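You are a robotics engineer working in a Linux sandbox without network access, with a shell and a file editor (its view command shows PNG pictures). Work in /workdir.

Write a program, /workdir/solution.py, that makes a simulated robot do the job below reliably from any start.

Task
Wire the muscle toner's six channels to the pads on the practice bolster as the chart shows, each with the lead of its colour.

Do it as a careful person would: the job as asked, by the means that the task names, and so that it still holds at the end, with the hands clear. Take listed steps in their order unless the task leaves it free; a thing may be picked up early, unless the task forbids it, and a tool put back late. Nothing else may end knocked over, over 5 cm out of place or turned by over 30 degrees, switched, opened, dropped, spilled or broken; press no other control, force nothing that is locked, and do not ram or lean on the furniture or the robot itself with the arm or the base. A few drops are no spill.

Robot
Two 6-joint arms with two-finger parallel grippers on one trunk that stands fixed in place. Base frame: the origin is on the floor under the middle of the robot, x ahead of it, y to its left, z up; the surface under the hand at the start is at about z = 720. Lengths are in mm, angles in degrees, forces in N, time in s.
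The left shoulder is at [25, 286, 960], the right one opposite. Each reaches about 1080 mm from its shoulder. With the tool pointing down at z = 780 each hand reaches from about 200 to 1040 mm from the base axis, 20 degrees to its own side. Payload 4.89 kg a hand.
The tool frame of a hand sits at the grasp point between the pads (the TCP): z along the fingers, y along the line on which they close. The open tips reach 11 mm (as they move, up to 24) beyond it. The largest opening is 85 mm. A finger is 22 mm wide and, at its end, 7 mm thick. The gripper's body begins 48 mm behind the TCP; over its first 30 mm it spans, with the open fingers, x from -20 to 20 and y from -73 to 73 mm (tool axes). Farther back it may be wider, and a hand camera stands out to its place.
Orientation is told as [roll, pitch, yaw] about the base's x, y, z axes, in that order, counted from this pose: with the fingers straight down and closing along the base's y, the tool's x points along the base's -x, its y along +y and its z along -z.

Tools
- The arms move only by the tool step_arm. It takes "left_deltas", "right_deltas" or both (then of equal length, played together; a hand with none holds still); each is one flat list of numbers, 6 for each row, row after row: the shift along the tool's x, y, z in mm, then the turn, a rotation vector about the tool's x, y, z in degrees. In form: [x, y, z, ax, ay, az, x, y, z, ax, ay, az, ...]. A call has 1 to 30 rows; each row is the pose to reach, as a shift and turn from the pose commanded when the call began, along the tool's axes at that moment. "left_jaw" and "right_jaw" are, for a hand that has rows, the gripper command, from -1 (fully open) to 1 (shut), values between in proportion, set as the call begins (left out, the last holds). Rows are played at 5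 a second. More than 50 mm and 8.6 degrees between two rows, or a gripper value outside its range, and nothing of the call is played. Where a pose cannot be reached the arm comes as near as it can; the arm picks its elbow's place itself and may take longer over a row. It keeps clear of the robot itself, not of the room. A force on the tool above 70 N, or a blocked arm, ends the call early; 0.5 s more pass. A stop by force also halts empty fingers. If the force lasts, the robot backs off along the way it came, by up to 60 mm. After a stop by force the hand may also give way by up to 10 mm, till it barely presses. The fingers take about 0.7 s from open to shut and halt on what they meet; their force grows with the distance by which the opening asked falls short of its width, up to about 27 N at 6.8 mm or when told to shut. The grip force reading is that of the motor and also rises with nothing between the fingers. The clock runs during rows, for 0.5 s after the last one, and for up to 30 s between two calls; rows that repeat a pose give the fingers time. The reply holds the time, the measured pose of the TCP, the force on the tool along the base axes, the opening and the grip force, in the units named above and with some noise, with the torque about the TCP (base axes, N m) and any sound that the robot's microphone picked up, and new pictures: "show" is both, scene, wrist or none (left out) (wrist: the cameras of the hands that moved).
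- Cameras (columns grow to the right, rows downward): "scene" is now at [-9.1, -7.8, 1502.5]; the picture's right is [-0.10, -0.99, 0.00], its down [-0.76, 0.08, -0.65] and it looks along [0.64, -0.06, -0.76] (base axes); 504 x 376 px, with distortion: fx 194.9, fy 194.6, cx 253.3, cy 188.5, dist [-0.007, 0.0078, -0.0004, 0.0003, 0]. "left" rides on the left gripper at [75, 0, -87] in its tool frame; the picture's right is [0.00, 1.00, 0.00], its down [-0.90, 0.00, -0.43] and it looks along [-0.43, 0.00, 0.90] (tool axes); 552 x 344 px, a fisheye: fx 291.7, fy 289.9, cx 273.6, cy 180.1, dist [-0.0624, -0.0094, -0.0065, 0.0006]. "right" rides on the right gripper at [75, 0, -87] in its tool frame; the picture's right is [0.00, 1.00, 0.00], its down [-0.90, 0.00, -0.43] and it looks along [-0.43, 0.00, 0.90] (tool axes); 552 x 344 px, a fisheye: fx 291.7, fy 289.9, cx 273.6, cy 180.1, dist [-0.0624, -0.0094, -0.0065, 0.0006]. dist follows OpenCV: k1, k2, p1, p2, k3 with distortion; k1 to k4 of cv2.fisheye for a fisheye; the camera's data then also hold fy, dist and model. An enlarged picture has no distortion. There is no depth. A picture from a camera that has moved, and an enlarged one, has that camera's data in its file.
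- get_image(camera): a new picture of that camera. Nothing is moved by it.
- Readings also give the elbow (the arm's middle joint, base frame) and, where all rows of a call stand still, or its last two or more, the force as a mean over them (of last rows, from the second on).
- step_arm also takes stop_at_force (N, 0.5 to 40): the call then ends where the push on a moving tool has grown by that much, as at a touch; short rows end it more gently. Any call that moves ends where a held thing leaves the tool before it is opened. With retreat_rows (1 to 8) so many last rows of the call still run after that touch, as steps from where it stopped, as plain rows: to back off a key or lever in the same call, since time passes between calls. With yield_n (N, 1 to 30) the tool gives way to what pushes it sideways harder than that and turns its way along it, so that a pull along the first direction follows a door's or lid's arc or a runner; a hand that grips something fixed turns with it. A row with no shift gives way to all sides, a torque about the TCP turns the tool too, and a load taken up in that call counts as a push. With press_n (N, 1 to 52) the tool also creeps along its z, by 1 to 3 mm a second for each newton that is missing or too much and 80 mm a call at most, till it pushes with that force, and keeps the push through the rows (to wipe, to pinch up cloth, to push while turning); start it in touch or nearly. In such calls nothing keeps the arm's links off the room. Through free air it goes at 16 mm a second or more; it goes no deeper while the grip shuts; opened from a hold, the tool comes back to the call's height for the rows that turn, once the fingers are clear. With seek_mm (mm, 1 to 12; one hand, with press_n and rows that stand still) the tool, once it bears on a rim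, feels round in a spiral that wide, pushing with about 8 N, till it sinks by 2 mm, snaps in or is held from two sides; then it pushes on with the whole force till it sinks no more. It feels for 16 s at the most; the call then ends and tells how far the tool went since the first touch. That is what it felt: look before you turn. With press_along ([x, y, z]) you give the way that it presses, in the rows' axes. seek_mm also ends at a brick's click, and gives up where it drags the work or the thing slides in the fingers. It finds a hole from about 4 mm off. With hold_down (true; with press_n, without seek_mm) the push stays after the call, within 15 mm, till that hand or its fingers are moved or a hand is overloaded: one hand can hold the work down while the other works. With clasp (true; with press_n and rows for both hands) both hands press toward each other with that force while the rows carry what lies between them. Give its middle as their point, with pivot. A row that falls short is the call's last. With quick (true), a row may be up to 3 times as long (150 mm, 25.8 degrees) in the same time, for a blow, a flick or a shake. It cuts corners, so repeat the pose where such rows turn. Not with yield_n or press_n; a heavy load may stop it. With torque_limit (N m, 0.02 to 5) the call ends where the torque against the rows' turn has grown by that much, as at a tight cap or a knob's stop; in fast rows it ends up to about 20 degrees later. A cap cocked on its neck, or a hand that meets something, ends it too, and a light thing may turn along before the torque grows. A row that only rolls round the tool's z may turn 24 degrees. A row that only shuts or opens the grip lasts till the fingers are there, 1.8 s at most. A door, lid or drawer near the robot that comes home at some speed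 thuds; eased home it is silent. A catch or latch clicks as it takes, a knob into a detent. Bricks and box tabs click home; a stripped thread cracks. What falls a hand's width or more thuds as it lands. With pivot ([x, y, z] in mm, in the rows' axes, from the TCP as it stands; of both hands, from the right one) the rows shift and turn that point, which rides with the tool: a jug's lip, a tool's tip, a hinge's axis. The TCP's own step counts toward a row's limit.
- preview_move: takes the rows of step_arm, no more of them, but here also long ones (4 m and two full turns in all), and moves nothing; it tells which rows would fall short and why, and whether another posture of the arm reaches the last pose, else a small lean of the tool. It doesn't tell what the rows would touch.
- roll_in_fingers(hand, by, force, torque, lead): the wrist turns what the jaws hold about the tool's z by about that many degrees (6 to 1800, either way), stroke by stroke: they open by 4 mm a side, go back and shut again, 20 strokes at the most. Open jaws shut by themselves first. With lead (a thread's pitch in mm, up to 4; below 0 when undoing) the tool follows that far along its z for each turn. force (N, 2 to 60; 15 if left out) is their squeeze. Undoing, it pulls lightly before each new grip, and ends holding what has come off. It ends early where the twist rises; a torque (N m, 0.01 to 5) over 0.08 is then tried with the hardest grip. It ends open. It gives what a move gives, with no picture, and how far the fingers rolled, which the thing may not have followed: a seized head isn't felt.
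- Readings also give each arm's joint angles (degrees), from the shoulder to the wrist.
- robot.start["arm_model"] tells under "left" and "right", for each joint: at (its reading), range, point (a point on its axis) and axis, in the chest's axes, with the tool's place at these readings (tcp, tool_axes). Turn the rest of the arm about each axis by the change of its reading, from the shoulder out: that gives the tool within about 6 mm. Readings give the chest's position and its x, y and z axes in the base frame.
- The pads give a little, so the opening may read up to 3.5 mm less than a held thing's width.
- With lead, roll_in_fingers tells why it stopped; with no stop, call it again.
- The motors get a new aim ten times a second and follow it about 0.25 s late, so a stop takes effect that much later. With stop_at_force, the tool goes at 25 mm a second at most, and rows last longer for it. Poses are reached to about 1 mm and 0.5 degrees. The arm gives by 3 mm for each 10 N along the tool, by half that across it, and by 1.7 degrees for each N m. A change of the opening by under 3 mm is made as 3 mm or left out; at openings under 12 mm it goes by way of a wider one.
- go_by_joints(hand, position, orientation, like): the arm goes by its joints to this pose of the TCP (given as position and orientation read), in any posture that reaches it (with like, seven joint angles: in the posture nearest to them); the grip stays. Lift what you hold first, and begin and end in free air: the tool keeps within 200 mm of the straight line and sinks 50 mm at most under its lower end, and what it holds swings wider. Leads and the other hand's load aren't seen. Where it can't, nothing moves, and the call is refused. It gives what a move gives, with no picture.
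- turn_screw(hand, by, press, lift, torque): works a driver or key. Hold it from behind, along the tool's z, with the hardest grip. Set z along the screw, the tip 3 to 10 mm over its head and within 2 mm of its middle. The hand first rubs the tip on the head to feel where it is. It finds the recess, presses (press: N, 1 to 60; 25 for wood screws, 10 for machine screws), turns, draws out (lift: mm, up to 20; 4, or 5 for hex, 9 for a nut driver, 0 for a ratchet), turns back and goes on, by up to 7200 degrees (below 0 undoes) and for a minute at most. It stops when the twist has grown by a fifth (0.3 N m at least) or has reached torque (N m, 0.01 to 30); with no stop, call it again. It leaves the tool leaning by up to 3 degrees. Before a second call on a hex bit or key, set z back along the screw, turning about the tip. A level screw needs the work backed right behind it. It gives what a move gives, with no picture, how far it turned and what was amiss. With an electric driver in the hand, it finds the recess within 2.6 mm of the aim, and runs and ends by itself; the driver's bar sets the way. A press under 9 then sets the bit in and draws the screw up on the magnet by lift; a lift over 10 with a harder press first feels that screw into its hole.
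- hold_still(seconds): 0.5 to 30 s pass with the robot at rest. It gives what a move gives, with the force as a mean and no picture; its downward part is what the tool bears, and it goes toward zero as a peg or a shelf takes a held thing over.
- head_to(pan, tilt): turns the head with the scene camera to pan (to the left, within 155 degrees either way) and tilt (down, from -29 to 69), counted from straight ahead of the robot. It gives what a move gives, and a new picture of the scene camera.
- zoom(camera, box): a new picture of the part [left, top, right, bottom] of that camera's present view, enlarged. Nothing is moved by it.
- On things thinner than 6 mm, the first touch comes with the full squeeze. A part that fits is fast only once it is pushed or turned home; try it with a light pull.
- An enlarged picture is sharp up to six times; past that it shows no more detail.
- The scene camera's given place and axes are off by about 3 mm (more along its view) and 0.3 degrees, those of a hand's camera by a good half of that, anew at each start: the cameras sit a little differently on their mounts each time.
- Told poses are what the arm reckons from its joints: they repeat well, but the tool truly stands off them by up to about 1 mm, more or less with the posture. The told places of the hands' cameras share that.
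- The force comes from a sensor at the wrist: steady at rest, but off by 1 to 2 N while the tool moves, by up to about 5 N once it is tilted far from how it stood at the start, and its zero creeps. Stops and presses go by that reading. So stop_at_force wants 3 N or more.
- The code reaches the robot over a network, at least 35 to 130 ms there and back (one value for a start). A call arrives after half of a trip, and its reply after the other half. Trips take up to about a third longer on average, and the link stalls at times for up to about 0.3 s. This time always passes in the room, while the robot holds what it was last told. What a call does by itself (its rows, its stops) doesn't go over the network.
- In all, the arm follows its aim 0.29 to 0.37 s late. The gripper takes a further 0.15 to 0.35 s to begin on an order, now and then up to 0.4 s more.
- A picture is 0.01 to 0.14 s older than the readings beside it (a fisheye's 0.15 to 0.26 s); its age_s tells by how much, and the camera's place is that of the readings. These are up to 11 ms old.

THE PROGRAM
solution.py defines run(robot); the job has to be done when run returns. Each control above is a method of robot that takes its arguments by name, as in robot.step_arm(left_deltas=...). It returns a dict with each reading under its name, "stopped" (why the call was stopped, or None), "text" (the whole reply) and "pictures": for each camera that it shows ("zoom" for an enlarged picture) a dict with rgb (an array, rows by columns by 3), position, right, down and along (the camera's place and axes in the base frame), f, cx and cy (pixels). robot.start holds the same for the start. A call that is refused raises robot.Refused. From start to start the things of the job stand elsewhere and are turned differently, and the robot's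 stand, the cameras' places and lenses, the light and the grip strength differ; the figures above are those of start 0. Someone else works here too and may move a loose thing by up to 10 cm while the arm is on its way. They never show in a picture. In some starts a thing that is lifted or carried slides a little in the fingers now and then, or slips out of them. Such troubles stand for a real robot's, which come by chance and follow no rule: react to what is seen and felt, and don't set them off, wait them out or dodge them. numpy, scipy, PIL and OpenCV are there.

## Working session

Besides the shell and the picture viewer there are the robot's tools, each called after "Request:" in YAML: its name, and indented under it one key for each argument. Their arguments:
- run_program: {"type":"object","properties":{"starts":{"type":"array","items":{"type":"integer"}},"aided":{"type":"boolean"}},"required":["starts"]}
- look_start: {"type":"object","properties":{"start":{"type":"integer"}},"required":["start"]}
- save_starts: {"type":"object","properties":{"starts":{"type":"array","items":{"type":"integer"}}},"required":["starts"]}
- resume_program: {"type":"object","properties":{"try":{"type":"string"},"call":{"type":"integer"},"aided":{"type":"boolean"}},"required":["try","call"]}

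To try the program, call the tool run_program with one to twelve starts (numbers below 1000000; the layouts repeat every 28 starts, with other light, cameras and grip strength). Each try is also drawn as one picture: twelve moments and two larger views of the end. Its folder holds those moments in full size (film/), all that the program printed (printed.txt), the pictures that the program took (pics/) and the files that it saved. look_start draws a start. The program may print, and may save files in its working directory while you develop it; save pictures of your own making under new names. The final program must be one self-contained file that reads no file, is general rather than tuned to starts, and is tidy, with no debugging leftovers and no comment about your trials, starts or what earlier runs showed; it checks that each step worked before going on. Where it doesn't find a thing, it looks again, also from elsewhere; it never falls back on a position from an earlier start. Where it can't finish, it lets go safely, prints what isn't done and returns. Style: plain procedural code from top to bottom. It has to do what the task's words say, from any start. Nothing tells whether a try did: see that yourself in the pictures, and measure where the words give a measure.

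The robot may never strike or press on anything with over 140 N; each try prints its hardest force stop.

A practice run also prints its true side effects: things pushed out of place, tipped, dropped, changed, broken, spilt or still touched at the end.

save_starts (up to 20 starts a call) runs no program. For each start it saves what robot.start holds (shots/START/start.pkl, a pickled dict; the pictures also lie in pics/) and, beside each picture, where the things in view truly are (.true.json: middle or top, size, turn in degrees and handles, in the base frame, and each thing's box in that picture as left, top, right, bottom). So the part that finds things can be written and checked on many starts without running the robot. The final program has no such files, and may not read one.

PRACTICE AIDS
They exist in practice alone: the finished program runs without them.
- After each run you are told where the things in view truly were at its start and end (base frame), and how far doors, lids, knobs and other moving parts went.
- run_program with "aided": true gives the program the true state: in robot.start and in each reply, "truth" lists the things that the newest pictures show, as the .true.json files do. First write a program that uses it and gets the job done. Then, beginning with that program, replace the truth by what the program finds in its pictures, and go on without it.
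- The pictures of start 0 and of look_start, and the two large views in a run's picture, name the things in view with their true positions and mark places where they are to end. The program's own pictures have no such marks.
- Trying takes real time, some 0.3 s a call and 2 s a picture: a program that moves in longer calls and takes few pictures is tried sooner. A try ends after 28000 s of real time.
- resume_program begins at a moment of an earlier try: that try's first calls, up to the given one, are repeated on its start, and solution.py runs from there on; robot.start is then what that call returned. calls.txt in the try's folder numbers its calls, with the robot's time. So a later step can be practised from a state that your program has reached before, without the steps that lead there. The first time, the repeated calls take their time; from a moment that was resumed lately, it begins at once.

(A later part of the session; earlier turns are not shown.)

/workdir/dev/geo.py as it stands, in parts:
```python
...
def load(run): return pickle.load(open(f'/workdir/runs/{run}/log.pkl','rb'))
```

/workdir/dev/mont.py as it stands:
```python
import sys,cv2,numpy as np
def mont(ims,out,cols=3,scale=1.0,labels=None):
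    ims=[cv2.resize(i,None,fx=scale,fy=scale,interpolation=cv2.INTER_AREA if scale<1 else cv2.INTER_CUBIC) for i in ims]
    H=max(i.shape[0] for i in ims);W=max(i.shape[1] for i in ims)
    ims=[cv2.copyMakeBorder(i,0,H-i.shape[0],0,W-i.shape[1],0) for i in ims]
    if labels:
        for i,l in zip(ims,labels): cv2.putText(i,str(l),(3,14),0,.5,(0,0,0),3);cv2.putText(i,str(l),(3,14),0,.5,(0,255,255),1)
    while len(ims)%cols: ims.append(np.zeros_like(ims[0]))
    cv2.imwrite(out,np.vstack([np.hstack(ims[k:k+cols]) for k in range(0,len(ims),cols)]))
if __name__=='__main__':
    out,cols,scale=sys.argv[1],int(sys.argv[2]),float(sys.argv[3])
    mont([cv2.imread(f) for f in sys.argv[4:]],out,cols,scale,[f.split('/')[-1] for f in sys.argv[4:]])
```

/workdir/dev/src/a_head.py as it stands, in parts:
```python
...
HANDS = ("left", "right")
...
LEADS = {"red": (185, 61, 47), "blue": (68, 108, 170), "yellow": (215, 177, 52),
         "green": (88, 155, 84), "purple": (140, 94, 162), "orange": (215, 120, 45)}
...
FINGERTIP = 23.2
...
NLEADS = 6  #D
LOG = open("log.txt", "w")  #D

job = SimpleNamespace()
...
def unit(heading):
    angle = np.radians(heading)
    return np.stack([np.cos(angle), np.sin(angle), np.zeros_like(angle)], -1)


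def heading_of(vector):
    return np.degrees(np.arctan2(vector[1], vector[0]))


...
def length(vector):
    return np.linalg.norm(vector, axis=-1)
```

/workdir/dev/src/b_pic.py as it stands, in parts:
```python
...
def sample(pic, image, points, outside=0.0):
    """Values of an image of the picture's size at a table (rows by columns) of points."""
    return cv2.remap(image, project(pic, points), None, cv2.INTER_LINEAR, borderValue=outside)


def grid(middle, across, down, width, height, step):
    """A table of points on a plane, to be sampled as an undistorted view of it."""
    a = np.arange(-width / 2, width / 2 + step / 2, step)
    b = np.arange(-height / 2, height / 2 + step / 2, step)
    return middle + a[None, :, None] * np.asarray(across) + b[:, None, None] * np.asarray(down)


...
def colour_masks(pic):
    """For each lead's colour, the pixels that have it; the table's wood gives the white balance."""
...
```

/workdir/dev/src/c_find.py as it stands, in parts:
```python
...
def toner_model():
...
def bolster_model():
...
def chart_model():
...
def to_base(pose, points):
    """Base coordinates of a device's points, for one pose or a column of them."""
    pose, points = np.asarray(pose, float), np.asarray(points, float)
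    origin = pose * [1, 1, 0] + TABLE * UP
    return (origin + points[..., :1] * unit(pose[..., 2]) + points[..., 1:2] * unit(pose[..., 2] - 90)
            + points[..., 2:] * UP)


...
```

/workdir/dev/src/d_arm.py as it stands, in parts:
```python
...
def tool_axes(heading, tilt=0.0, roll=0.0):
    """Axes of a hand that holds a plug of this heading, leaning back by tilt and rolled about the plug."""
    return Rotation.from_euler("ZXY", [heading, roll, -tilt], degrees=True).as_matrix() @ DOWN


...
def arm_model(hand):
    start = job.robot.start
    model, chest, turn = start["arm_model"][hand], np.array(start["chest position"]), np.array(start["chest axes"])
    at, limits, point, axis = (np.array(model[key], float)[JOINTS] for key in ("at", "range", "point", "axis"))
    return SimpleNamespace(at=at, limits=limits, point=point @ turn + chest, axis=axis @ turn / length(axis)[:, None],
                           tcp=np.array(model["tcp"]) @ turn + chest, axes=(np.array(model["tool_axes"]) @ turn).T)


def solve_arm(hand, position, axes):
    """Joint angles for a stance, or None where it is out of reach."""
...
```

Request:
resume_program:
  try: "runs/015_start8"
  call: 43

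```text
start 8: the program ran to its end; ended at 100 s after 18 calls; force stops 0; side effects: toner green lead a is still touched; toner green lead b is still touched; picture: runs/018_start8/film.png
truly, at the start (base frame, mm): red toner lead middle [704.0, -281.0, 724.0]; red toner plug middle [548.0, -149.0, 726.0], turned 51.0 degrees; red toner plug middle [588.0, -210.0, 726.0], turned 42.0 degrees; blue toner lead middle [684.0, -409.0, 724.0]; blue toner plug middle [548.0, -265.0, 726.0], turned 49.0 degrees; blue toner plug middle [568.0, -322.0, 726.0], turned 49.0 degrees; yellow toner lead middle [819.0, -325.0, 724.0]; yellow toner plug middle [692.0, -186.0, 726.0], turned 74.0 degrees; yellow toner plug middle [744.0, -223.0, 726.0], turned 74.0 degrees; green toner lead middle [602.0, -345.0, 723.0]; green toner plug middle [456.0, -209.0, 726.0], turned 46.0 degrees; green toner plug middle [486.0, -262.0, 726.0], turned 47.0 degrees; purple toner lead middle [713.0, -322.0, 723.0]; purple toner plug middle [616.0, -137.0, 726.0], turned 39.0 degrees; purple toner plug middle [654.0, -214.0, 727.0], turned 5.0 degrees; orange toner lead middle [703.0, -379.0, 723.0]
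truly, at the end (base frame, mm): red toner lead middle [704.0, -281.0, 724.0]; red toner plug middle [548.0, -149.0, 726.0], turned 51.0 degrees; red toner plug middle [588.0, -209.0, 726.0], turned 43.0 degrees; blue toner lead middle [565.0, 222.0, 711.0]; blue toner plug middle [498.0, 83.0, 727.0], turned -6.0 degrees; blue toner plug middle [515.0, 76.0, 726.0], turned -12.0 degrees; yellow toner lead middle [819.0, -325.0, 724.0]; yellow toner plug middle [692.0, -186.0, 726.0], turned 74.0 degrees; yellow toner plug middle [744.0, -223.0, 726.0], turned 74.0 degrees; green toner lead middle [699.0, 296.0, 741.0]; green toner plug middle [914.0, 302.0, 756.0], turned -134.0 degrees; green toner plug middle [718.0, 171.0, 855.0], turned -136.0 degrees; purple toner lead middle [716.0, -315.0, 723.0]; purple toner plug middle [616.0, -137.0, 726.0], turned 39.0 degrees; purple toner plug middle [643.0, -201.0, 727.0], turned 16.0 degrees; orange toner lead middle [705.0, -350.0, 723.0]
seek     t 82.4 pos [ 9.4 -0.1  1.3] ori [  0.   -7.7 -43.8] F [-2.7  0.8 -0.2] M [  48. -121.   80.] w 12.0 the left tool went since the first touch: [5.2, -5.3, 0.9] | stopped in row 2 (left hand): it sank and bears again, or is held from two sides; the commanded pose is now the measured one
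open     t 84.9 pos [ 9.3 -0.   1.3] ori [  0.   -7.7 -43.8] F [-1.1 -0.3 -0.6] M [  47. -163.   20.] w 18.1 
lower    t 86.4 pos [ 9.5 -0.1 -6. ] ori [  0.   -7.7 -43.8] F [-0.6  0.1  0. ] M [ -23. -106.   30.] w 18.1 
shut     t 88.5 pos [ 9.5 -0.1 -5.9] ori [  0.   -7.8 -43.8] F [-0.4  0.1  0. ] M [-15. -70.  40.] w 12.0 
push     t 90.0 pos [ 9.5 -0.1 -5.8] ori [ -0.1  -7.6 -43.8] F [-5.  -0.4  0.8] M [-44. -70.  30.] w 12.0 
push     t 91.3 pos [ 9.5 -0.1 -5.7] ori [ -0.1  -7.4 -43.8] F [-8.9 -1.1  1.5] M [-78.   8.   0.] w 12.0 
push     t 92.7 pos [ 9.6 -0.  -5.7] ori [ -0.2  -7.3 -43.8] F [-13.3  -2.1   2. ] M [-49.  36. -20.] w 12.0 
push     t 94.1 pos [ 9.6 -0.  -5.7] ori [ -0.2  -7.3 -43.8] F [-13.4  -2.    2.1] M [-63.  36. -20.] w 12.0 
push     t 95.5 pos [10.1  0.2 -5.6] ori [ -0.2  -7.1 -43.8] F [-17.6  -2.8   2.3] M [-77.  51. -50.] w 12.0 
push     t 96.9 pos [10.8  0.3 -5.6] ori [ -0.2  -7.  -43.8] F [-20.6  -3.3   2.7] M [-112.   72.  -70.] w 12.0 
push     t 98.3 pos [11.   0.3 -5.5] ori [ -0.2  -6.9 -43.8] F [-21.7  -3.6   3. ] M [-90. 122. -70.] w 12.0 
push     t 99.7 pos [14.1  0.1 -5.6] ori [ -0.2  -7.1 -43.8] F [-17.3  -3.1   1.6] M [-56.  43. -50.] w 12.0 heard: snap
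```

```bash
cd /workdir; grep -h "passed i" runs/015_start*/printed.txt | head -2 | cut -c60-400; awk '$2>88 && $2<100' runs/015_start5/calls.txt | tr '\n' ';'; python - <<'E'
import pickle,numpy as np
d=pickle.load(open('shots/0/start.pkl','rb'))
for h in ('left','right'):
    m=d['arm_model'][h]; print(h, m['range']); print(np.round(m['point'],0).tolist()); print(np.round(m['axis'],2).tolist(), np.round(m['tcp']))
E
cat dev/t_reach.py | head -50
```

```text
 [-2.2, 1.0, 1.1] w 12.0 stops so far: 1, the hardest at 70 N | stopped in row 2 (left hand): the force on the tool passed i
0.8, 0.5, 1.7] w 0.0 stops so far: 2, the hardest at 70 N | stopped in row 5 (left hand): the force on the tool passed i
54 89.0 s step_arm;55 90.5 s step_arm;56 90.5 s get_image;57 92.9 s step_arm;58 94.6 s step_arm;59 96.5 s step_arm;60 98.8 s step_arm;left [[-170.0, 170.0], [-95.0, 112.0], [0.0, 0.0], [2.0, 164.0], [-66.0, 273.0], [-170.0, 170.0], [-175.0, 175.0]]
[[60.0, 420.0, 0.0], [25.0, 286.0, 0.0], [25.0, 286.0, 0.0], [112.0, 399.0, 421.0], [473.0, 305.0, 300.0], [441.0, 182.0, 300.0], [538.0, 157.0, 200.0]]
[[0.0, 0.0, -1.0], [0.25, 0.97, 0.0], [0.0, 0.0, 0.0], [0.25, 0.97, 0.0], [-0.25, -0.97, 0.0], [0.97, -0.25, -0.0], [0.0, 0.0, 1.0]] [538. 157.  58.]
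right [[-170.0, 170.0], [-95.0, 112.0], [0.0, 0.0], [2.0, 164.0], [-66.0, 273.0], [-170.0, 170.0], [-175.0, 175.0]]
[[60.0, -420.0, 0.0], [72.0, -282.0, 0.0], [72.0, -282.0, 0.0], [120.0, -418.0, 421.0], [507.0, -451.0, 365.0], [518.0, -325.0, 365.0], [618.0, -333.0, 265.0]]
[[0.0, 0.0, 1.0], [0.09, 1.0, 0.0], [0.0, 0.0, 0.0], [0.09, 1.0, 0.0], [-0.09, -1.0, 0.0], [-1.0, 0.09, 0.0], [-0.0, 0.0, -1.0]] [ 618. -333.  123.]
exec(open('dev/t_dev.py').read().split("if __name__")[0])
import pickle
from kin import ARM,DOWN,ori
D=pickle.load(open('dev/devs.pkl','rb'))
A=ARM['right']
def lean(dirn,ang,yaw): return Rotation.from_rotvec(np.cross(-UP,unit(dirn))*np.radians(ang)).as_matrix()@ori(yaw)
for s in ST:
    t=D[s][0]; line='%2d %s'%(s,t.round(0))
    for su in ((20,125),(70,120),(120,120),(70,80)):
        P=to_base(t,(su[0],su[1],92)); d=np.degrees(np.arctan2(P[1]+420,P[0]-60))
        best=(0,)
        for ang in (40,50,60,70,80):
          for dd in (-20,0,20):
            R=lean(d+dd,ang,d+dd); q=A.ik(P-R[:,2]*22,R,[40,60,40,60,90,0])
            if q is not None and q[2]>best[0]: best=(round(q[2]),ang,dd)
        line+='  %s r=%d %s'%(su,length(P[:2]-[60,-420]),best)
    print(line)
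A=ARM['left']
for s in ST:
    t=D[s][0]; line='%2d'%s
    for i in (0,1,2,3):
      for tl in (8,12):
        for h,back in ((0,14),(85,45)):
          P=to_base(t,(-back,43*(i-2.5),35+h))
          for roll in range(0,50,5):
            R=ori(t[2],tl,roll); q=A.ik(P-R[:,2]*21,R,[-10,60,50,140,90,-60])
            if q is not None and q[2]>22: break
          line+=' %2d'%roll
      line+=' |'
    print(line)
```

```bash
cd /workdir; python - <<'E'
import sys; sys.path.insert(0,'dev')
import cv2
from mont import mont
ims=[cv2.imread(f'runs/015_start{s}/pics/010_zoom.png')[:,60:450] for s in (1,2,4,6,7,8)]
mont(ims,'v/a.png',3,1.25,[1,2,4,6,7,8])
E
```

```text
(no output)
```

View /workdir/v/a.png

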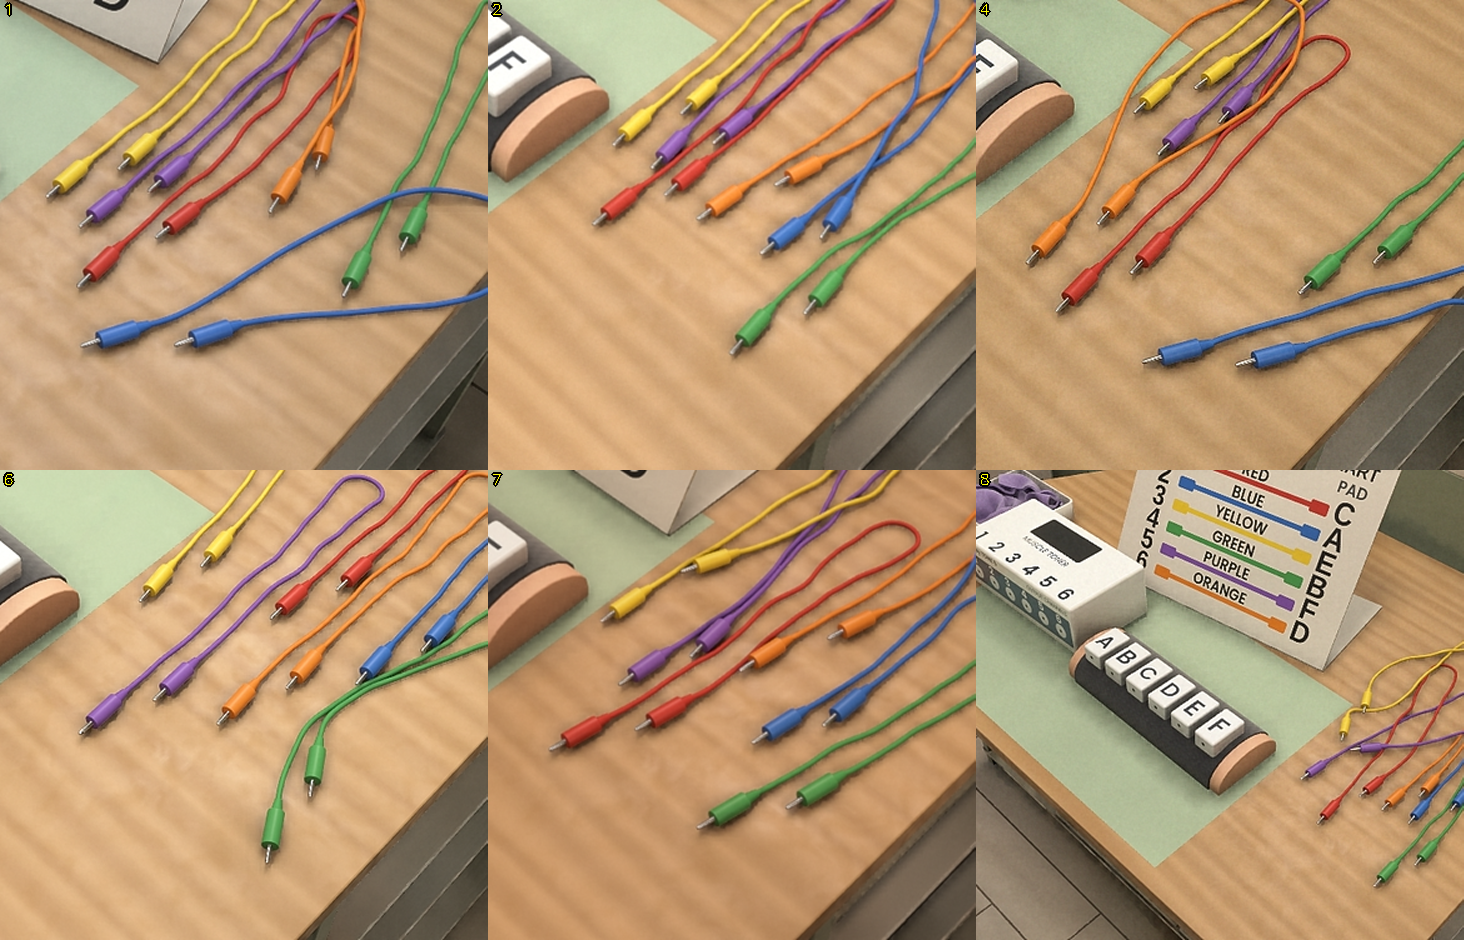

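```bash
cd /workdir; python - <<'E'
import sys,glob,json; sys.path.insert(0,'dev')
import cv2
from mont import mont
import re
ims=[];lab=[]
for s in (2,6,8):
    fs=sorted(glob.glob(f'runs/015_start{s}/pics/*_scene.png'))
    # zoom right after each scene picture = pile view
    zs=[f for f in sorted(glob.glob(f'runs/015_start{s}/pics/*_zoom.png')) if cv2.imread(f).shape[0]==376]
    for f in zs[5:9]:
        ims.append(cv2.imread(f)); lab.append('%d %s'%(s,f[-12:-9]))
    while len(ims)%4: ims.append(ims[-1]*0); lab.append('')
mont(ims,'v/a.png',4,0.8,lab)
E
```

```text
(no output)
```

View /workdir/v/a.png

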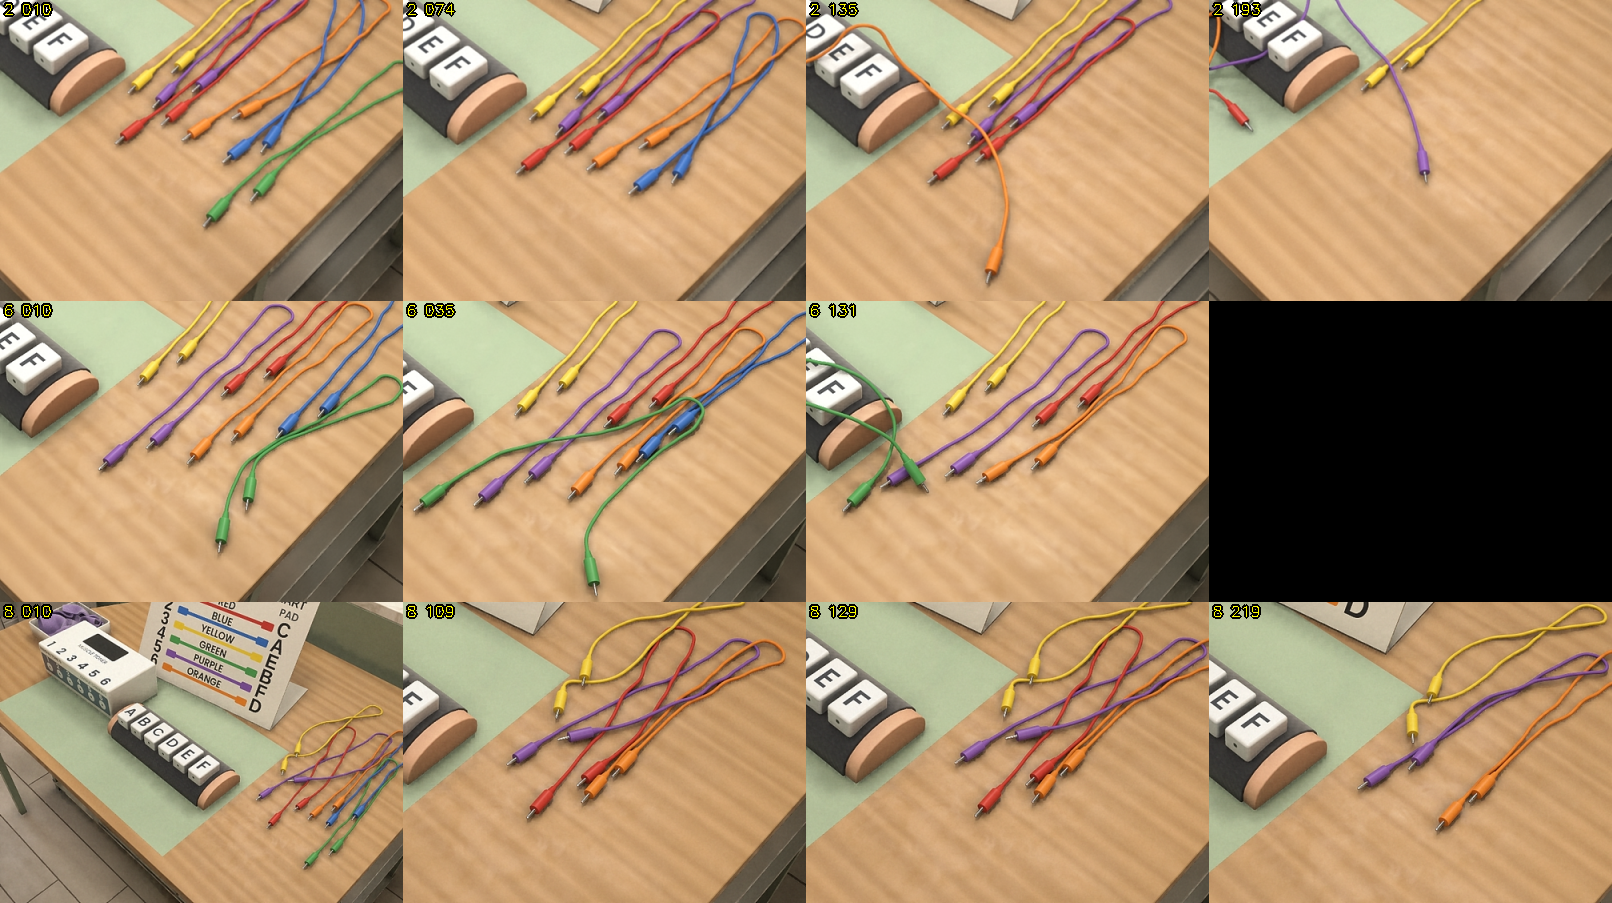

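```bash
cd /workdir; cat dev/col.py | head -20; python - <<'E'
import json,glob
for s in range(20):
    T={}
    for f in glob.glob(f'shots/{s}/**/*.true.json',recursive=True):
        d=json.load(open(f))
        for t in (d if isinstance(d,list) else d.get('things',d.get('truth',[]))):
            if 'lead' not in t['name'] and 'plug' not in t['name']: T[t['name']]=t
    if s==0: print(T)
    print(s,[(n[:8],[round(x) for x in t.get('middle',t.get('top'))],t.get('turn')) for n,t in T.items() if 'toner' in n or 'bolster' in n])
E
```

```text
import sys; sys.path.insert(0,'dev')
from geo import *
import json,glob
COL=['red','blue','yellow','green','purple','orange']
def truth(s):
    out=[]
    for f in glob.glob(f'shots/{s}/pics/*.true.json'):
        for t in json.load(open(f))['things']:
            if 'plug' in t['name'] and not any(np.allclose(t['centre'],o[1]) for o in out): out.append((t['name'].split()[0],np.array(t['centre']),t['yaw']+90))
    return out
ST=[1,2,3,4,5,6,7,8,9,12,16,17]
if __name__=='__main__':
  for s in ST:
    L=load(f'011_start{s}'); T=truth(s)
    for k in (3,8,12):
        p=L[k][1]; im=p['rgb']; line=''
        g=np.stack(np.meshgrid(np.arange(450,700,5.),np.arange(-300,-50,5.),[720.]),-1).reshape(-1,3); uv=proj(p,g).round().astype(int)
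        ok=(uv>=0).all(1)&(uv[:,0]<im.shape[1])&(uv[:,1]<im.shape[0]); c=im[uv[ok,1],uv[ok,0]]; c=c[c.sum(1)>200]
        line+='wood %-14s'%np.median(c,0).astype(int).tolist().__str__().replace(' ','')
        for col in COL:
{}
0 []
1 []
2 []
3 []
4 []
5 []
6 []
7 []
8 []
9 []
10 []
11 []
12 []
13 []
14 []
15 []
16 []
17 []
18 []
19 []
```

```bash
cd /workdir; python - <<'E'
import json,glob,pickle,numpy as np
for s in range(20):
    T={}
    for f in glob.glob(f'shots/{s}/pics/*.true.json'):
        for t in json.load(open(f))['things']:
            if 'lead' not in t['name'] and 'plug' not in t['name']: T[t['name']]=t
    if s==0: print(T)
    if T: print(s,[(n[:12],[round(x) for x in t['centre']],t.get('yaw')) for n,t in T.items()])
D=pickle.load(open('dev/devs.pkl','rb'))
for s,v in D.items(): print(s,[np.round(x).tolist() for x in v[:3]])
E
```

```text
{}
1 [[931.0, 314.0, -41.0], [701.0, 93.0, -45.0], [898.0, -50.0, -34.0]]
2 [[962.0, 412.0, -47.0], [750.0, 163.0, -46.0], [966.0, 63.0, -35.0]]
3 [[946.0, 239.0, -46.0], [710.0, 10.0, -46.0], [981.0, -125.0, -47.0]]
4 [[979.0, 349.0, -45.0], [753.0, 116.0, -46.0], [996.0, 116.0, -45.0]]
5 [[946.0, 372.0, -51.0], [704.0, 145.0, -45.0], [988.0, 18.0, -52.0]]
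6 [[971.0, 354.0, -49.0], [696.0, 158.0, -47.0], [1005.0, 69.0, -50.0]]
7 [[980.0, 409.0, -47.0], [751.0, 178.0, -45.0], [924.0, 84.0, -45.0]]
8 [[944.0, 304.0, -44.0], [704.0, 86.0, -46.0], [942.0, -3.0, -36.0]]
9 [[973.0, 339.0, -46.0], [729.0, 117.0, -40.0], [1042.0, 94.0, -56.0]]
12 [[969.0, 350.0, -46.0], [744.0, 106.0, -45.0], [941.0, 57.0, -44.0]]
16 [[967.0, 421.0, -44.0], [694.0, 239.0, -46.0], [996.0, 142.0, -36.0]]
17 [[958.0, 273.0, -46.0], [694.0, 81.0, -46.0], [986.0, -52.0, -53.0]]
```

```bash
cd /workdir; cat > dev/lib.py <<'E'
import glob,pickle,re,sys
src=''.join(open(f).read() for f in sorted(glob.glob('/workdir/dev/src/[a-z]_*.py'))).replace('open("log.txt", "w")','sys.stdout')
exec(src)
class R: pass
def setup(s):
    r=R(); r.start=pickle.load(open(f'/workdir/shots/{s}/start.pkl','rb'))
    job.robot,job.now=r,r.start
    job.arms={h:arm_model(h) for h in HANDS}
    job.toner, job.bolster, job.chart = toner_model(), bolster_model(), chart_model()
    job.held, job.plugs, job.seated = dict.fromkeys(HANDS), {}, set()
    D=pickle.load(open('/workdir/dev/devs.pkl','rb'))
    if s in D: job.toner.pose,job.bolster.pose,job.chart.pose=[np.array(p) for p in D[s][:3]]
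ST=[1,2,3,4,5,6,7,8,9,12,16,17]
def loadpic(f):
    import json
    p=json.load(open(f.replace('.png','.json'))); p=p.get('camera',p) if isinstance(p.get('camera'),dict) else p
    p={k:(np.array(v) if isinstance(v,list) else v) for k,v in p.items()}
    p['rgb']=cv2.imread(f)[:,:,::-1].copy(); return p
E
cat > dev/t_hold.py <<'E'
exec(open('dev/lib.py').read())
for s in ST:
    setup(s); line='%2d chest %s'%(s,np.round(job.robot.start['chest position']))
    base=job.arms['right'].point[0]
    for su in ((20,126),(120,126)):
        P=to_base(job.toner.pose,(*su,92)); d=heading_of(P-base); line+=' | r=%d'%length((P-base)[:2])
        best=None
        for lean in (55,60,65,70,75):
            for dd in (-10,-5,0,5,10):
                ax=tool_axes(d+dd+180,-lean)
                for extra in range(60,-80,-4):
                    q=solve_arm('right',P+extra*unit(d)-FINGERTIP*ax[:,2]+11*ax[:,0],ax)
                    if q is not None and q[2]>8: break
                if best is None or extra>best[0]: best=(extra,lean,dd,np.round(q).tolist())
        line+=' %s'%(best,)
    print(line)
E
python dev/t_hold.py; cat runs/015_start1/pics/010_zoom.json | head -c 400
```

```text
 1 chest [  0.  -0. 960.] | r=1018 (60, 55, -10, [32.0, 86.0, 19.0, 160.0, 93.0, -178.0]) | r=1041 (52, 60, 0, [24.0, 92.0, 10.0, 162.0, 82.0, 176.0])
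 2 chest [  0.   0. 960.] | r=1101 (-8, 60, 0, [33.0, 92.0, 10.0, 162.0, 82.0, 176.0]) | r=1108 (-16, 60, -5, [29.0, 92.0, 9.0, 161.0, 88.0, 179.0])
 3 chest [ -0.   0. 960.] | r=982 (60, 55, -10, [28.0, 76.0, 39.0, 170.0, 93.0, -178.0]) | r=1002 (60, 55, -10, [22.0, 81.0, 29.0, 165.0, 93.0, -178.0])
 4 chest [ -0.  -0. 960.] | r=1075 (20, 65, 0, [29.0, 94.0, 9.0, 168.0, 82.0, 176.0]) | r=1091 (0, 60, -5, [25.0, 91.0, 11.0, 162.0, 88.0, 179.0])
 5 chest [ -0.   0. 960.] | r=1061 (32, 60, 0, [32.0, 92.0, 10.0, 161.0, 82.0, 176.0]) | r=1062 (32, 60, 0, [27.0, 92.0, 9.0, 161.0, 82.0, 176.0])
 6 chest [ -0.  -0. 960.] | r=1069 (24, 60, 0, [30.0, 92.0, 10.0, 161.0, 82.0, 176.0]) | r=1078 (16, 60, 0, [25.0, 92.0, 9.0, 161.0, 82.0, 176.0])
 7 chest [  0.  -0. 960.] | r=1112 (-20, 60, -5, [33.0, 92.0, 10.0, 161.0, 88.0, 179.0]) | r=1120 (-28, 60, -5, [28.0, 92.0, 9.0, 161.0, 88.0, 179.0])
 8 chest [  0.   0. 960.] | r=1020 (60, 55, -10, [31.0, 87.0, 16.0, 158.0, 93.0, -178.0]) | r=1039 (56, 65, 0, [23.0, 94.0, 8.0, 167.0, 82.0, 176.0])
 9 chest [ -0.  -0. 960.] | r=1063 (32, 65, 0, [29.0, 94.0, 9.0, 168.0, 82.0, 176.0]) | r=1077 (16, 60, -5, [25.0, 92.0, 8.0, 161.0, 88.0, 179.0])
12 chest [ -0.   0. 960.] | r=1067 (28, 65, 0, [30.0, 94.0, 8.0, 167.0, 82.0, 176.0]) | r=1082 (12, 60, 0, [25.0, 92.0, 10.0, 161.0, 82.0, 176.0])
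16 chest [  0.  -0. 960.] | r=1112 (-20, 60, -5, [34.0, 92.0, 10.0, 162.0, 88.0, 179.0]) | r=1125 (-32, 60, -5, [29.0, 92.0, 9.0, 161.0, 88.0, 179.0])
17 chest [  0.  -0. 960.] | r=1011 (60, 55, -10, [29.0, 83.0, 24.0, 162.0, 93.0, -178.0]) | r=1030 (60, 55, 0, [21.0, 90.0, 10.0, 155.0, 83.0, 175.0])
{"position": [-8.9, -0.1, 1502.2], "right": [-0.0017, -1.0, 0.0], "down": [-0.7652, 0.0013, -0.6438], "along": [0.6438, -0.0011, -0.7652], "f": 1084.6, "cx": -30.4, "cy": 145.8, "age_s": 0.023}
```

```bash
cd /workdir; grep -h refit runs/015_start*/printed.txt | awk '{print $4,$9,$10,$11,$13}' | tr '\n' ';' | cut -c1-1800; echo; for s in 2 4 5 6 8; do echo -n "$s: "; ls runs/015_start$s/pics | grep -E "(left|right).png" | tr '\n' ' '; echo; done; grep -h "PICK" runs/015_start*/printed.txt | awk '{printf "%s/%s ",$6,$8}'
```

```text
toner [-10.3, -8.8, -0.2] 0.32;bolster [-6.6, -1.6, -0.3] 0.51;toner [0.9, -0.6, 0.0] 0.3;bolster [-0.9, -0.9, 0.5] 0.43;toner [3.4, 3.4, -0.9] 0.28;toner [-1.9, 11.6, 0.3] 0.39;bolster [0.3, 6.9, 0.4] 0.45;toner [-0.3, -0.3, 0.2] 0.33;bolster [0.3, -0.3, 0.0] 0.44;toner [0.0, -0.9, -0.3] 0.34;bolster [-0.6, 0.9, 0.0] 0.36;toner [-6.2, -5.6, -0.3] 0.32;bolster [0.3, -4.7, -0.6] 0.46;toner [1.6, 0.9, 0.3] 0.3;bolster [-0.3, 0.3, 0.3] 0.49;toner [-2.5, -9.1, -0.2] 0.35;bolster [0.6, -7.2, -0.2] 0.39;toner [-0.6, -0.6, -0.2] 0.34;bolster [2.8, 3.8, 0.0] 0.36;toner [-1.6, 4.7, 0.2] 0.37;bolster [3.4, 7.5, -0.2] 0.4;toner [-0.9, -0.9, -0.2] 0.32;bolster [-0.3, 0.3, 0.5] 0.48;toner [5.9, 0.3, -1.2] 0.34;toner [-13.1, -0.6, 0.2] 0.37;bolster [-3.8, 3.1, 0.3] 0.37;toner [-12.5, 3.8, 0.0] 0.38;bolster [-8.4, 4.7, 0.0] 0.49;toner [-0.6, -0.6, 0.2] 0.31;bolster [0.3, 0.0, 0.2] 0.43;toner [-0.3, 0.0, -0.2] 0.32;bolster [-0.3, -1.2, -0.2] 0.43;toner [1.6, 0.9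, 0.0] 0.26;bolster [-0.9, -0.9, 0.2] 0.49;toner [-0.6, -0.6, -0.2] 0.25;bolster [0.6, -0.6, 0.7] 0.43;toner [-6.6, 4.1, 0.0] 0.4;bolster [-2.5, 1.2, 0.2] 0.44;toner [0.3, 0.3, 0.2] 0.37;bolster [0.6, 0.3, -0.2] 0.42;toner [2.5, -1.2, -1.6] 0.3;bolster [-0.9, -0.3, 0.0] 0.44;

2: 000_left.png 000_right.png 014_left.png 028_right.png 030_right.png 048_left.png 068_right.png 079_left.png 093_right.png 095_right.png 112_left.png 130_right.png 140_left.png 152_right.png 154_right.png 170_left.png 188_right.png 197_left.png 209_right.png 
4: 000_left.png 000_right.png 015_left.png 029_right.png 047_left.png 081_right.png 091_left.png 104_right.png 116_left.png 135_left.png 148_right.png 164_left.png 189_right.png 
5: 000_left.png 000_right.png 015_left.png 029_right.png 047_left.png 069_right.png 121_left.png 134_right.png 136_right.png 152_left.png 179_right.png 214_left.png 233_left.png 245_right.png 247_right.png 267_left.png 279_right.png 289_left.png 301_right.png 316_left.png 
6: 000_left.png 000_right.png 014_left.png 028_right.png 040_left.png 054_right.png 056_right.png 074_left.png 091_right.png 135_left.png 138_left.png 140_left.png 
8: 000_left.png 000_right.png 015_left.png 029_right.png 032_right.png 050_left.png 085_right.png 114_left.png 132_left.png 145_right.png 148_right.png 164_left.png 190_right.png 223_left.png 235_right.png 237_right.png 253_left.png 280_right.png 306_left.png 318_right.png 
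0.74/12.5 0.8/12.5 0.94/12.0 0.8/12.5 0.74/12.0 0.5/12.5 0.64/12.5 4.5/12.5 0.44/12.5 1.0/12.5 -0.06/12.2 1.0/12.2 0.14/12.2 4.7/11.5 0.14/12.5 0.74/12.5 1.1/12.0 0.64/12.5 1.2/12.0 1.04/12.5 1.1/12.5 1.24/12.3 1.5/12.3 1.14/12.3 3.74/2.9 1.14/12.3 1.3/12.3 1.54/12.5 1.2/12.0 1.14/12.5 1.1/12.5 4.54/10.8 0.94/12.5 13.3/0.0 1.24/12.5 1.24/12.5 1.2/12.0 0.84/12.3 4.24/12.0 0.8/12.0 5.64/0.0 0.14/12.4 1.0/12.4 0.04/12.4 0.8/12.0 0.34/12.4 0.9/12.0 0.14/12.4 0.8/12.0 0.44/12.4 1.0/12.0 0.94/12.4 0.7/12.4 12.14/0.0 1.14/12.4 0.4/12.4 0.64/12.4 0.9/12.4 0.84/12.4 
```

```bash
cd /workdir; R=runs/015_start; python dev/mont.py v/a.png 3 0.9 ${R}6/pics/135_left.png ${R}6/pics/138_left.png ${R}6/pics/040_left.png ${R}4/pics/116_left.png ${R}8/pics/114_left.png ${R}5/pics/233_left.png; grep -E "PICK" ${R}6/printed.txt
```

```text
33 PICK left green raised 0.84 width 12.3 offset [-3.0, -0.0, 21.6]
67 PICK left blue raised 4.24 width 12.0 offset [-2.6, -0.0, 25.3]
86 PICK right blue raised 0.8 width 12.0 offset [-3.4, 0.0, 19.4]
182 PICK left orange raised 5.64 width 0.0 offset [-2.1, 0.0, 27.0]
```

View /workdir/v/a.png

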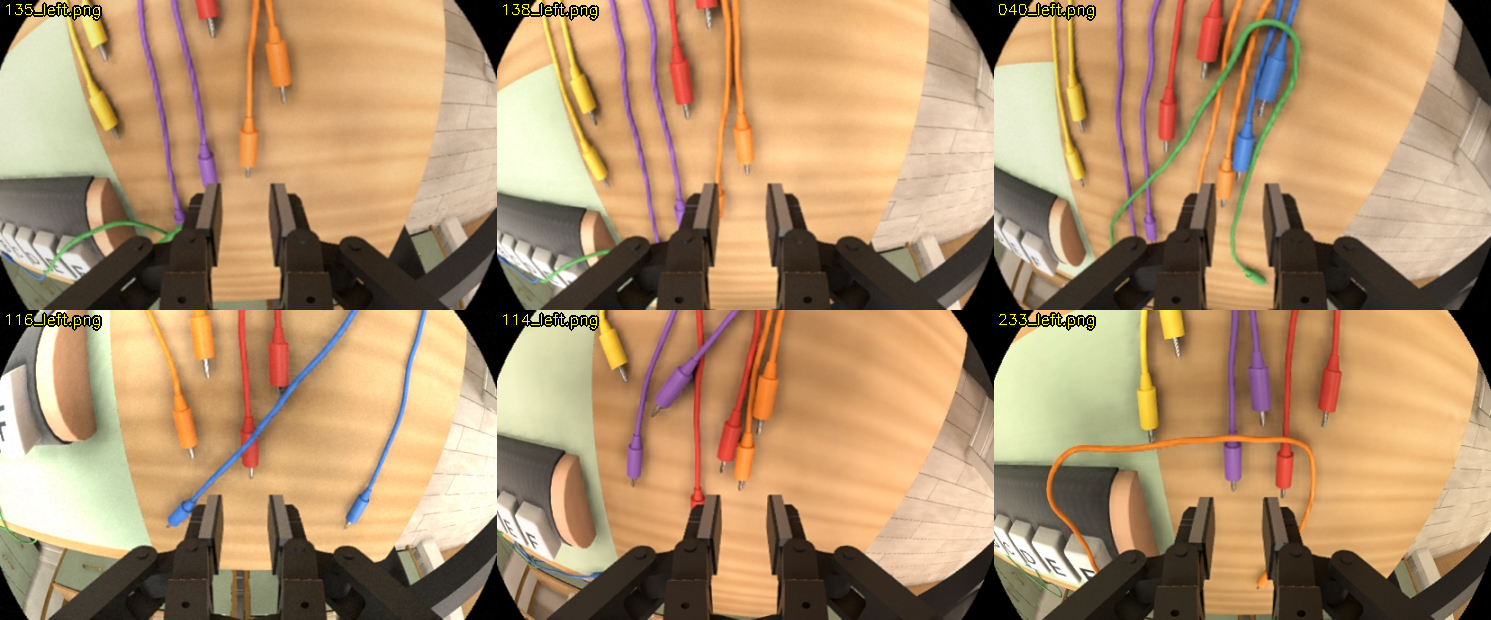

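```bash
cd /workdir; cat > dev/t_or.py <<'E'
exec(open('dev/lib.py').read())
R_='runs/015_start'
p=loadpic(R_+'6/pics/135_left.png'); im=cv2.GaussianBlur(p['rgb'],(0,0),.7)
for y in (150,165): print(im[y,262:290:2].tolist())
print(im[80,296:326:2].tolist())
p=loadpic(R_+'8/pics/114_left.png'); im=cv2.GaussianBlur(p['rgb'],(0,0),.7)
print(im[168,260:292:2].tolist())
import sys; sys.path.insert(0,'dev')
from mont import mont
ims=[]
for f in ('6/pics/135_left.png','8/pics/114_left.png','4/pics/116_left.png'):
    p=loadpic(R_+f); M=colour_masks(p); o=np.zeros_like(p['rgb'])
    for c in LEADS: o[M[c]>0]=LEADS[c]
    ims.append(o[:230,100:450,::-1].copy())
mont(ims,'v/a.png',3,1.2)
E
python dev/t_or.py
```

```text
[[179, 136, 94], [181, 133, 88], [205, 133, 73], [235, 142, 63], [244, 151, 68], [243, 157, 77], [243, 162, 87], [244, 165, 93], [244, 160, 86], [244, 154, 76], [242, 147, 68], [230, 134, 58], [198, 124, 66], [176, 129, 86]]
[[184, 141, 99], [186, 137, 92], [210, 136, 77], [237, 145, 67], [243, 153, 70], [243, 159, 80], [243, 165, 90], [244, 168, 94], [243, 162, 86], [243, 153, 74], [236, 140, 59], [219, 129, 57], [191, 128, 77], [181, 137, 96]]
[[151, 107, 68], [162, 109, 65], [201, 119, 55], [229, 129, 45], [236, 135, 47], [239, 140, 54], [241, 146, 65], [243, 151, 75], [240, 146, 70], [238, 141, 60], [234, 134, 53], [225, 124, 44], [203, 113, 44], [169, 104, 54], [149, 105, 64]]
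[[173, 98, 74], [156, 102, 75], [177, 109, 64], [229, 123, 49], [252, 137, 48], [255, 147, 59], [255, 157, 75], [255, 163, 83], [254, 158, 77], [255, 152, 68], [252, 142, 57], [235, 131, 53], [207, 134, 77], [191, 139, 93], [196, 144, 97], [203, 149, 101]]
```

View /workdir/v/a.png

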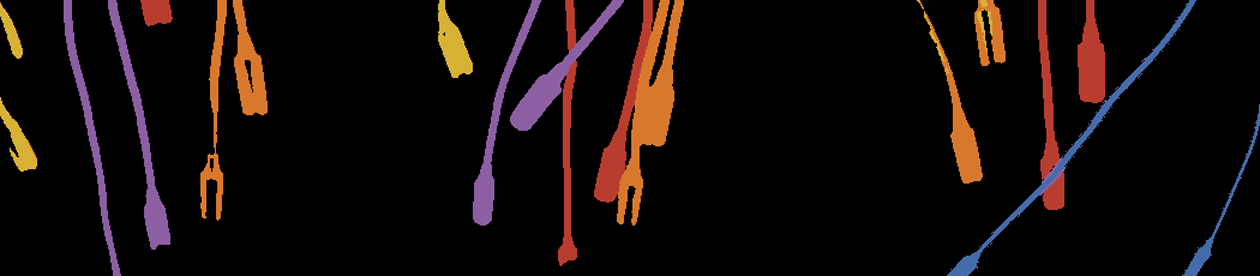

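```bash
cd /workdir; cat > dev/t_top.py <<'E'
exec(open('dev/lib.py').read())
sys.path.insert(0,'dev')
from mont import mont
from geo import load
ims=[]
for s in ST:
    setup(s); L=load(f'011_start{s}')
    pics=[x[1] for x in L if isinstance(x[1],dict) and 'rgb' in x[1]]
    if s==1: print([(x[0],x[1]['rgb'].shape,round(x[1]['f'])) for x in L if isinstance(x[1],dict) and 'rgb' in x[1]])
    p=L[1][1]
    b=job.bolster.pose
    G=grid(to_base(b,(60,0,0)),unit(b[2]-90),-unit(b[2]),1300,760,3.2)
    im=sample(p,p['rgb'],G)[:,:,::-1].copy()
    for v in (-200,-100): y=int((380+60-v)/3.2); im[y,::3]=(255,0,0)
    for u in (-400,-200,0,200,400): x=int((650+u)/3.2); im[::3,x]=(255,0,0)
    ims.append(im)
mont(ims,'v/a.png',4,1,ST)
E
python dev/t_top.py
```

```text
[('', (376, 504, 3), 221), ('', (376, 504, 3), 1080), ('', (376, 504, 3), 732), ('', (376, 504, 3), 646), ('', (376, 504, 3), 1072), ('', (344, 552, 3), 292), ('', (552, 552, 3), 339), ('', (344, 552, 3), 292), ('', (552, 552, 3), 301), ('', (344, 552, 3), 292), ('', (552, 552, 3), 245), ('', (344, 552, 3), 292), ('', (552, 552, 3), 482)]
```

```bash
cd /workdir; sed -i 's/p=L\[1\]\[1\]/p=pics[0]/' dev/t_top.py; python dev/t_top.py >/dev/null
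```

```text
(no output)
```

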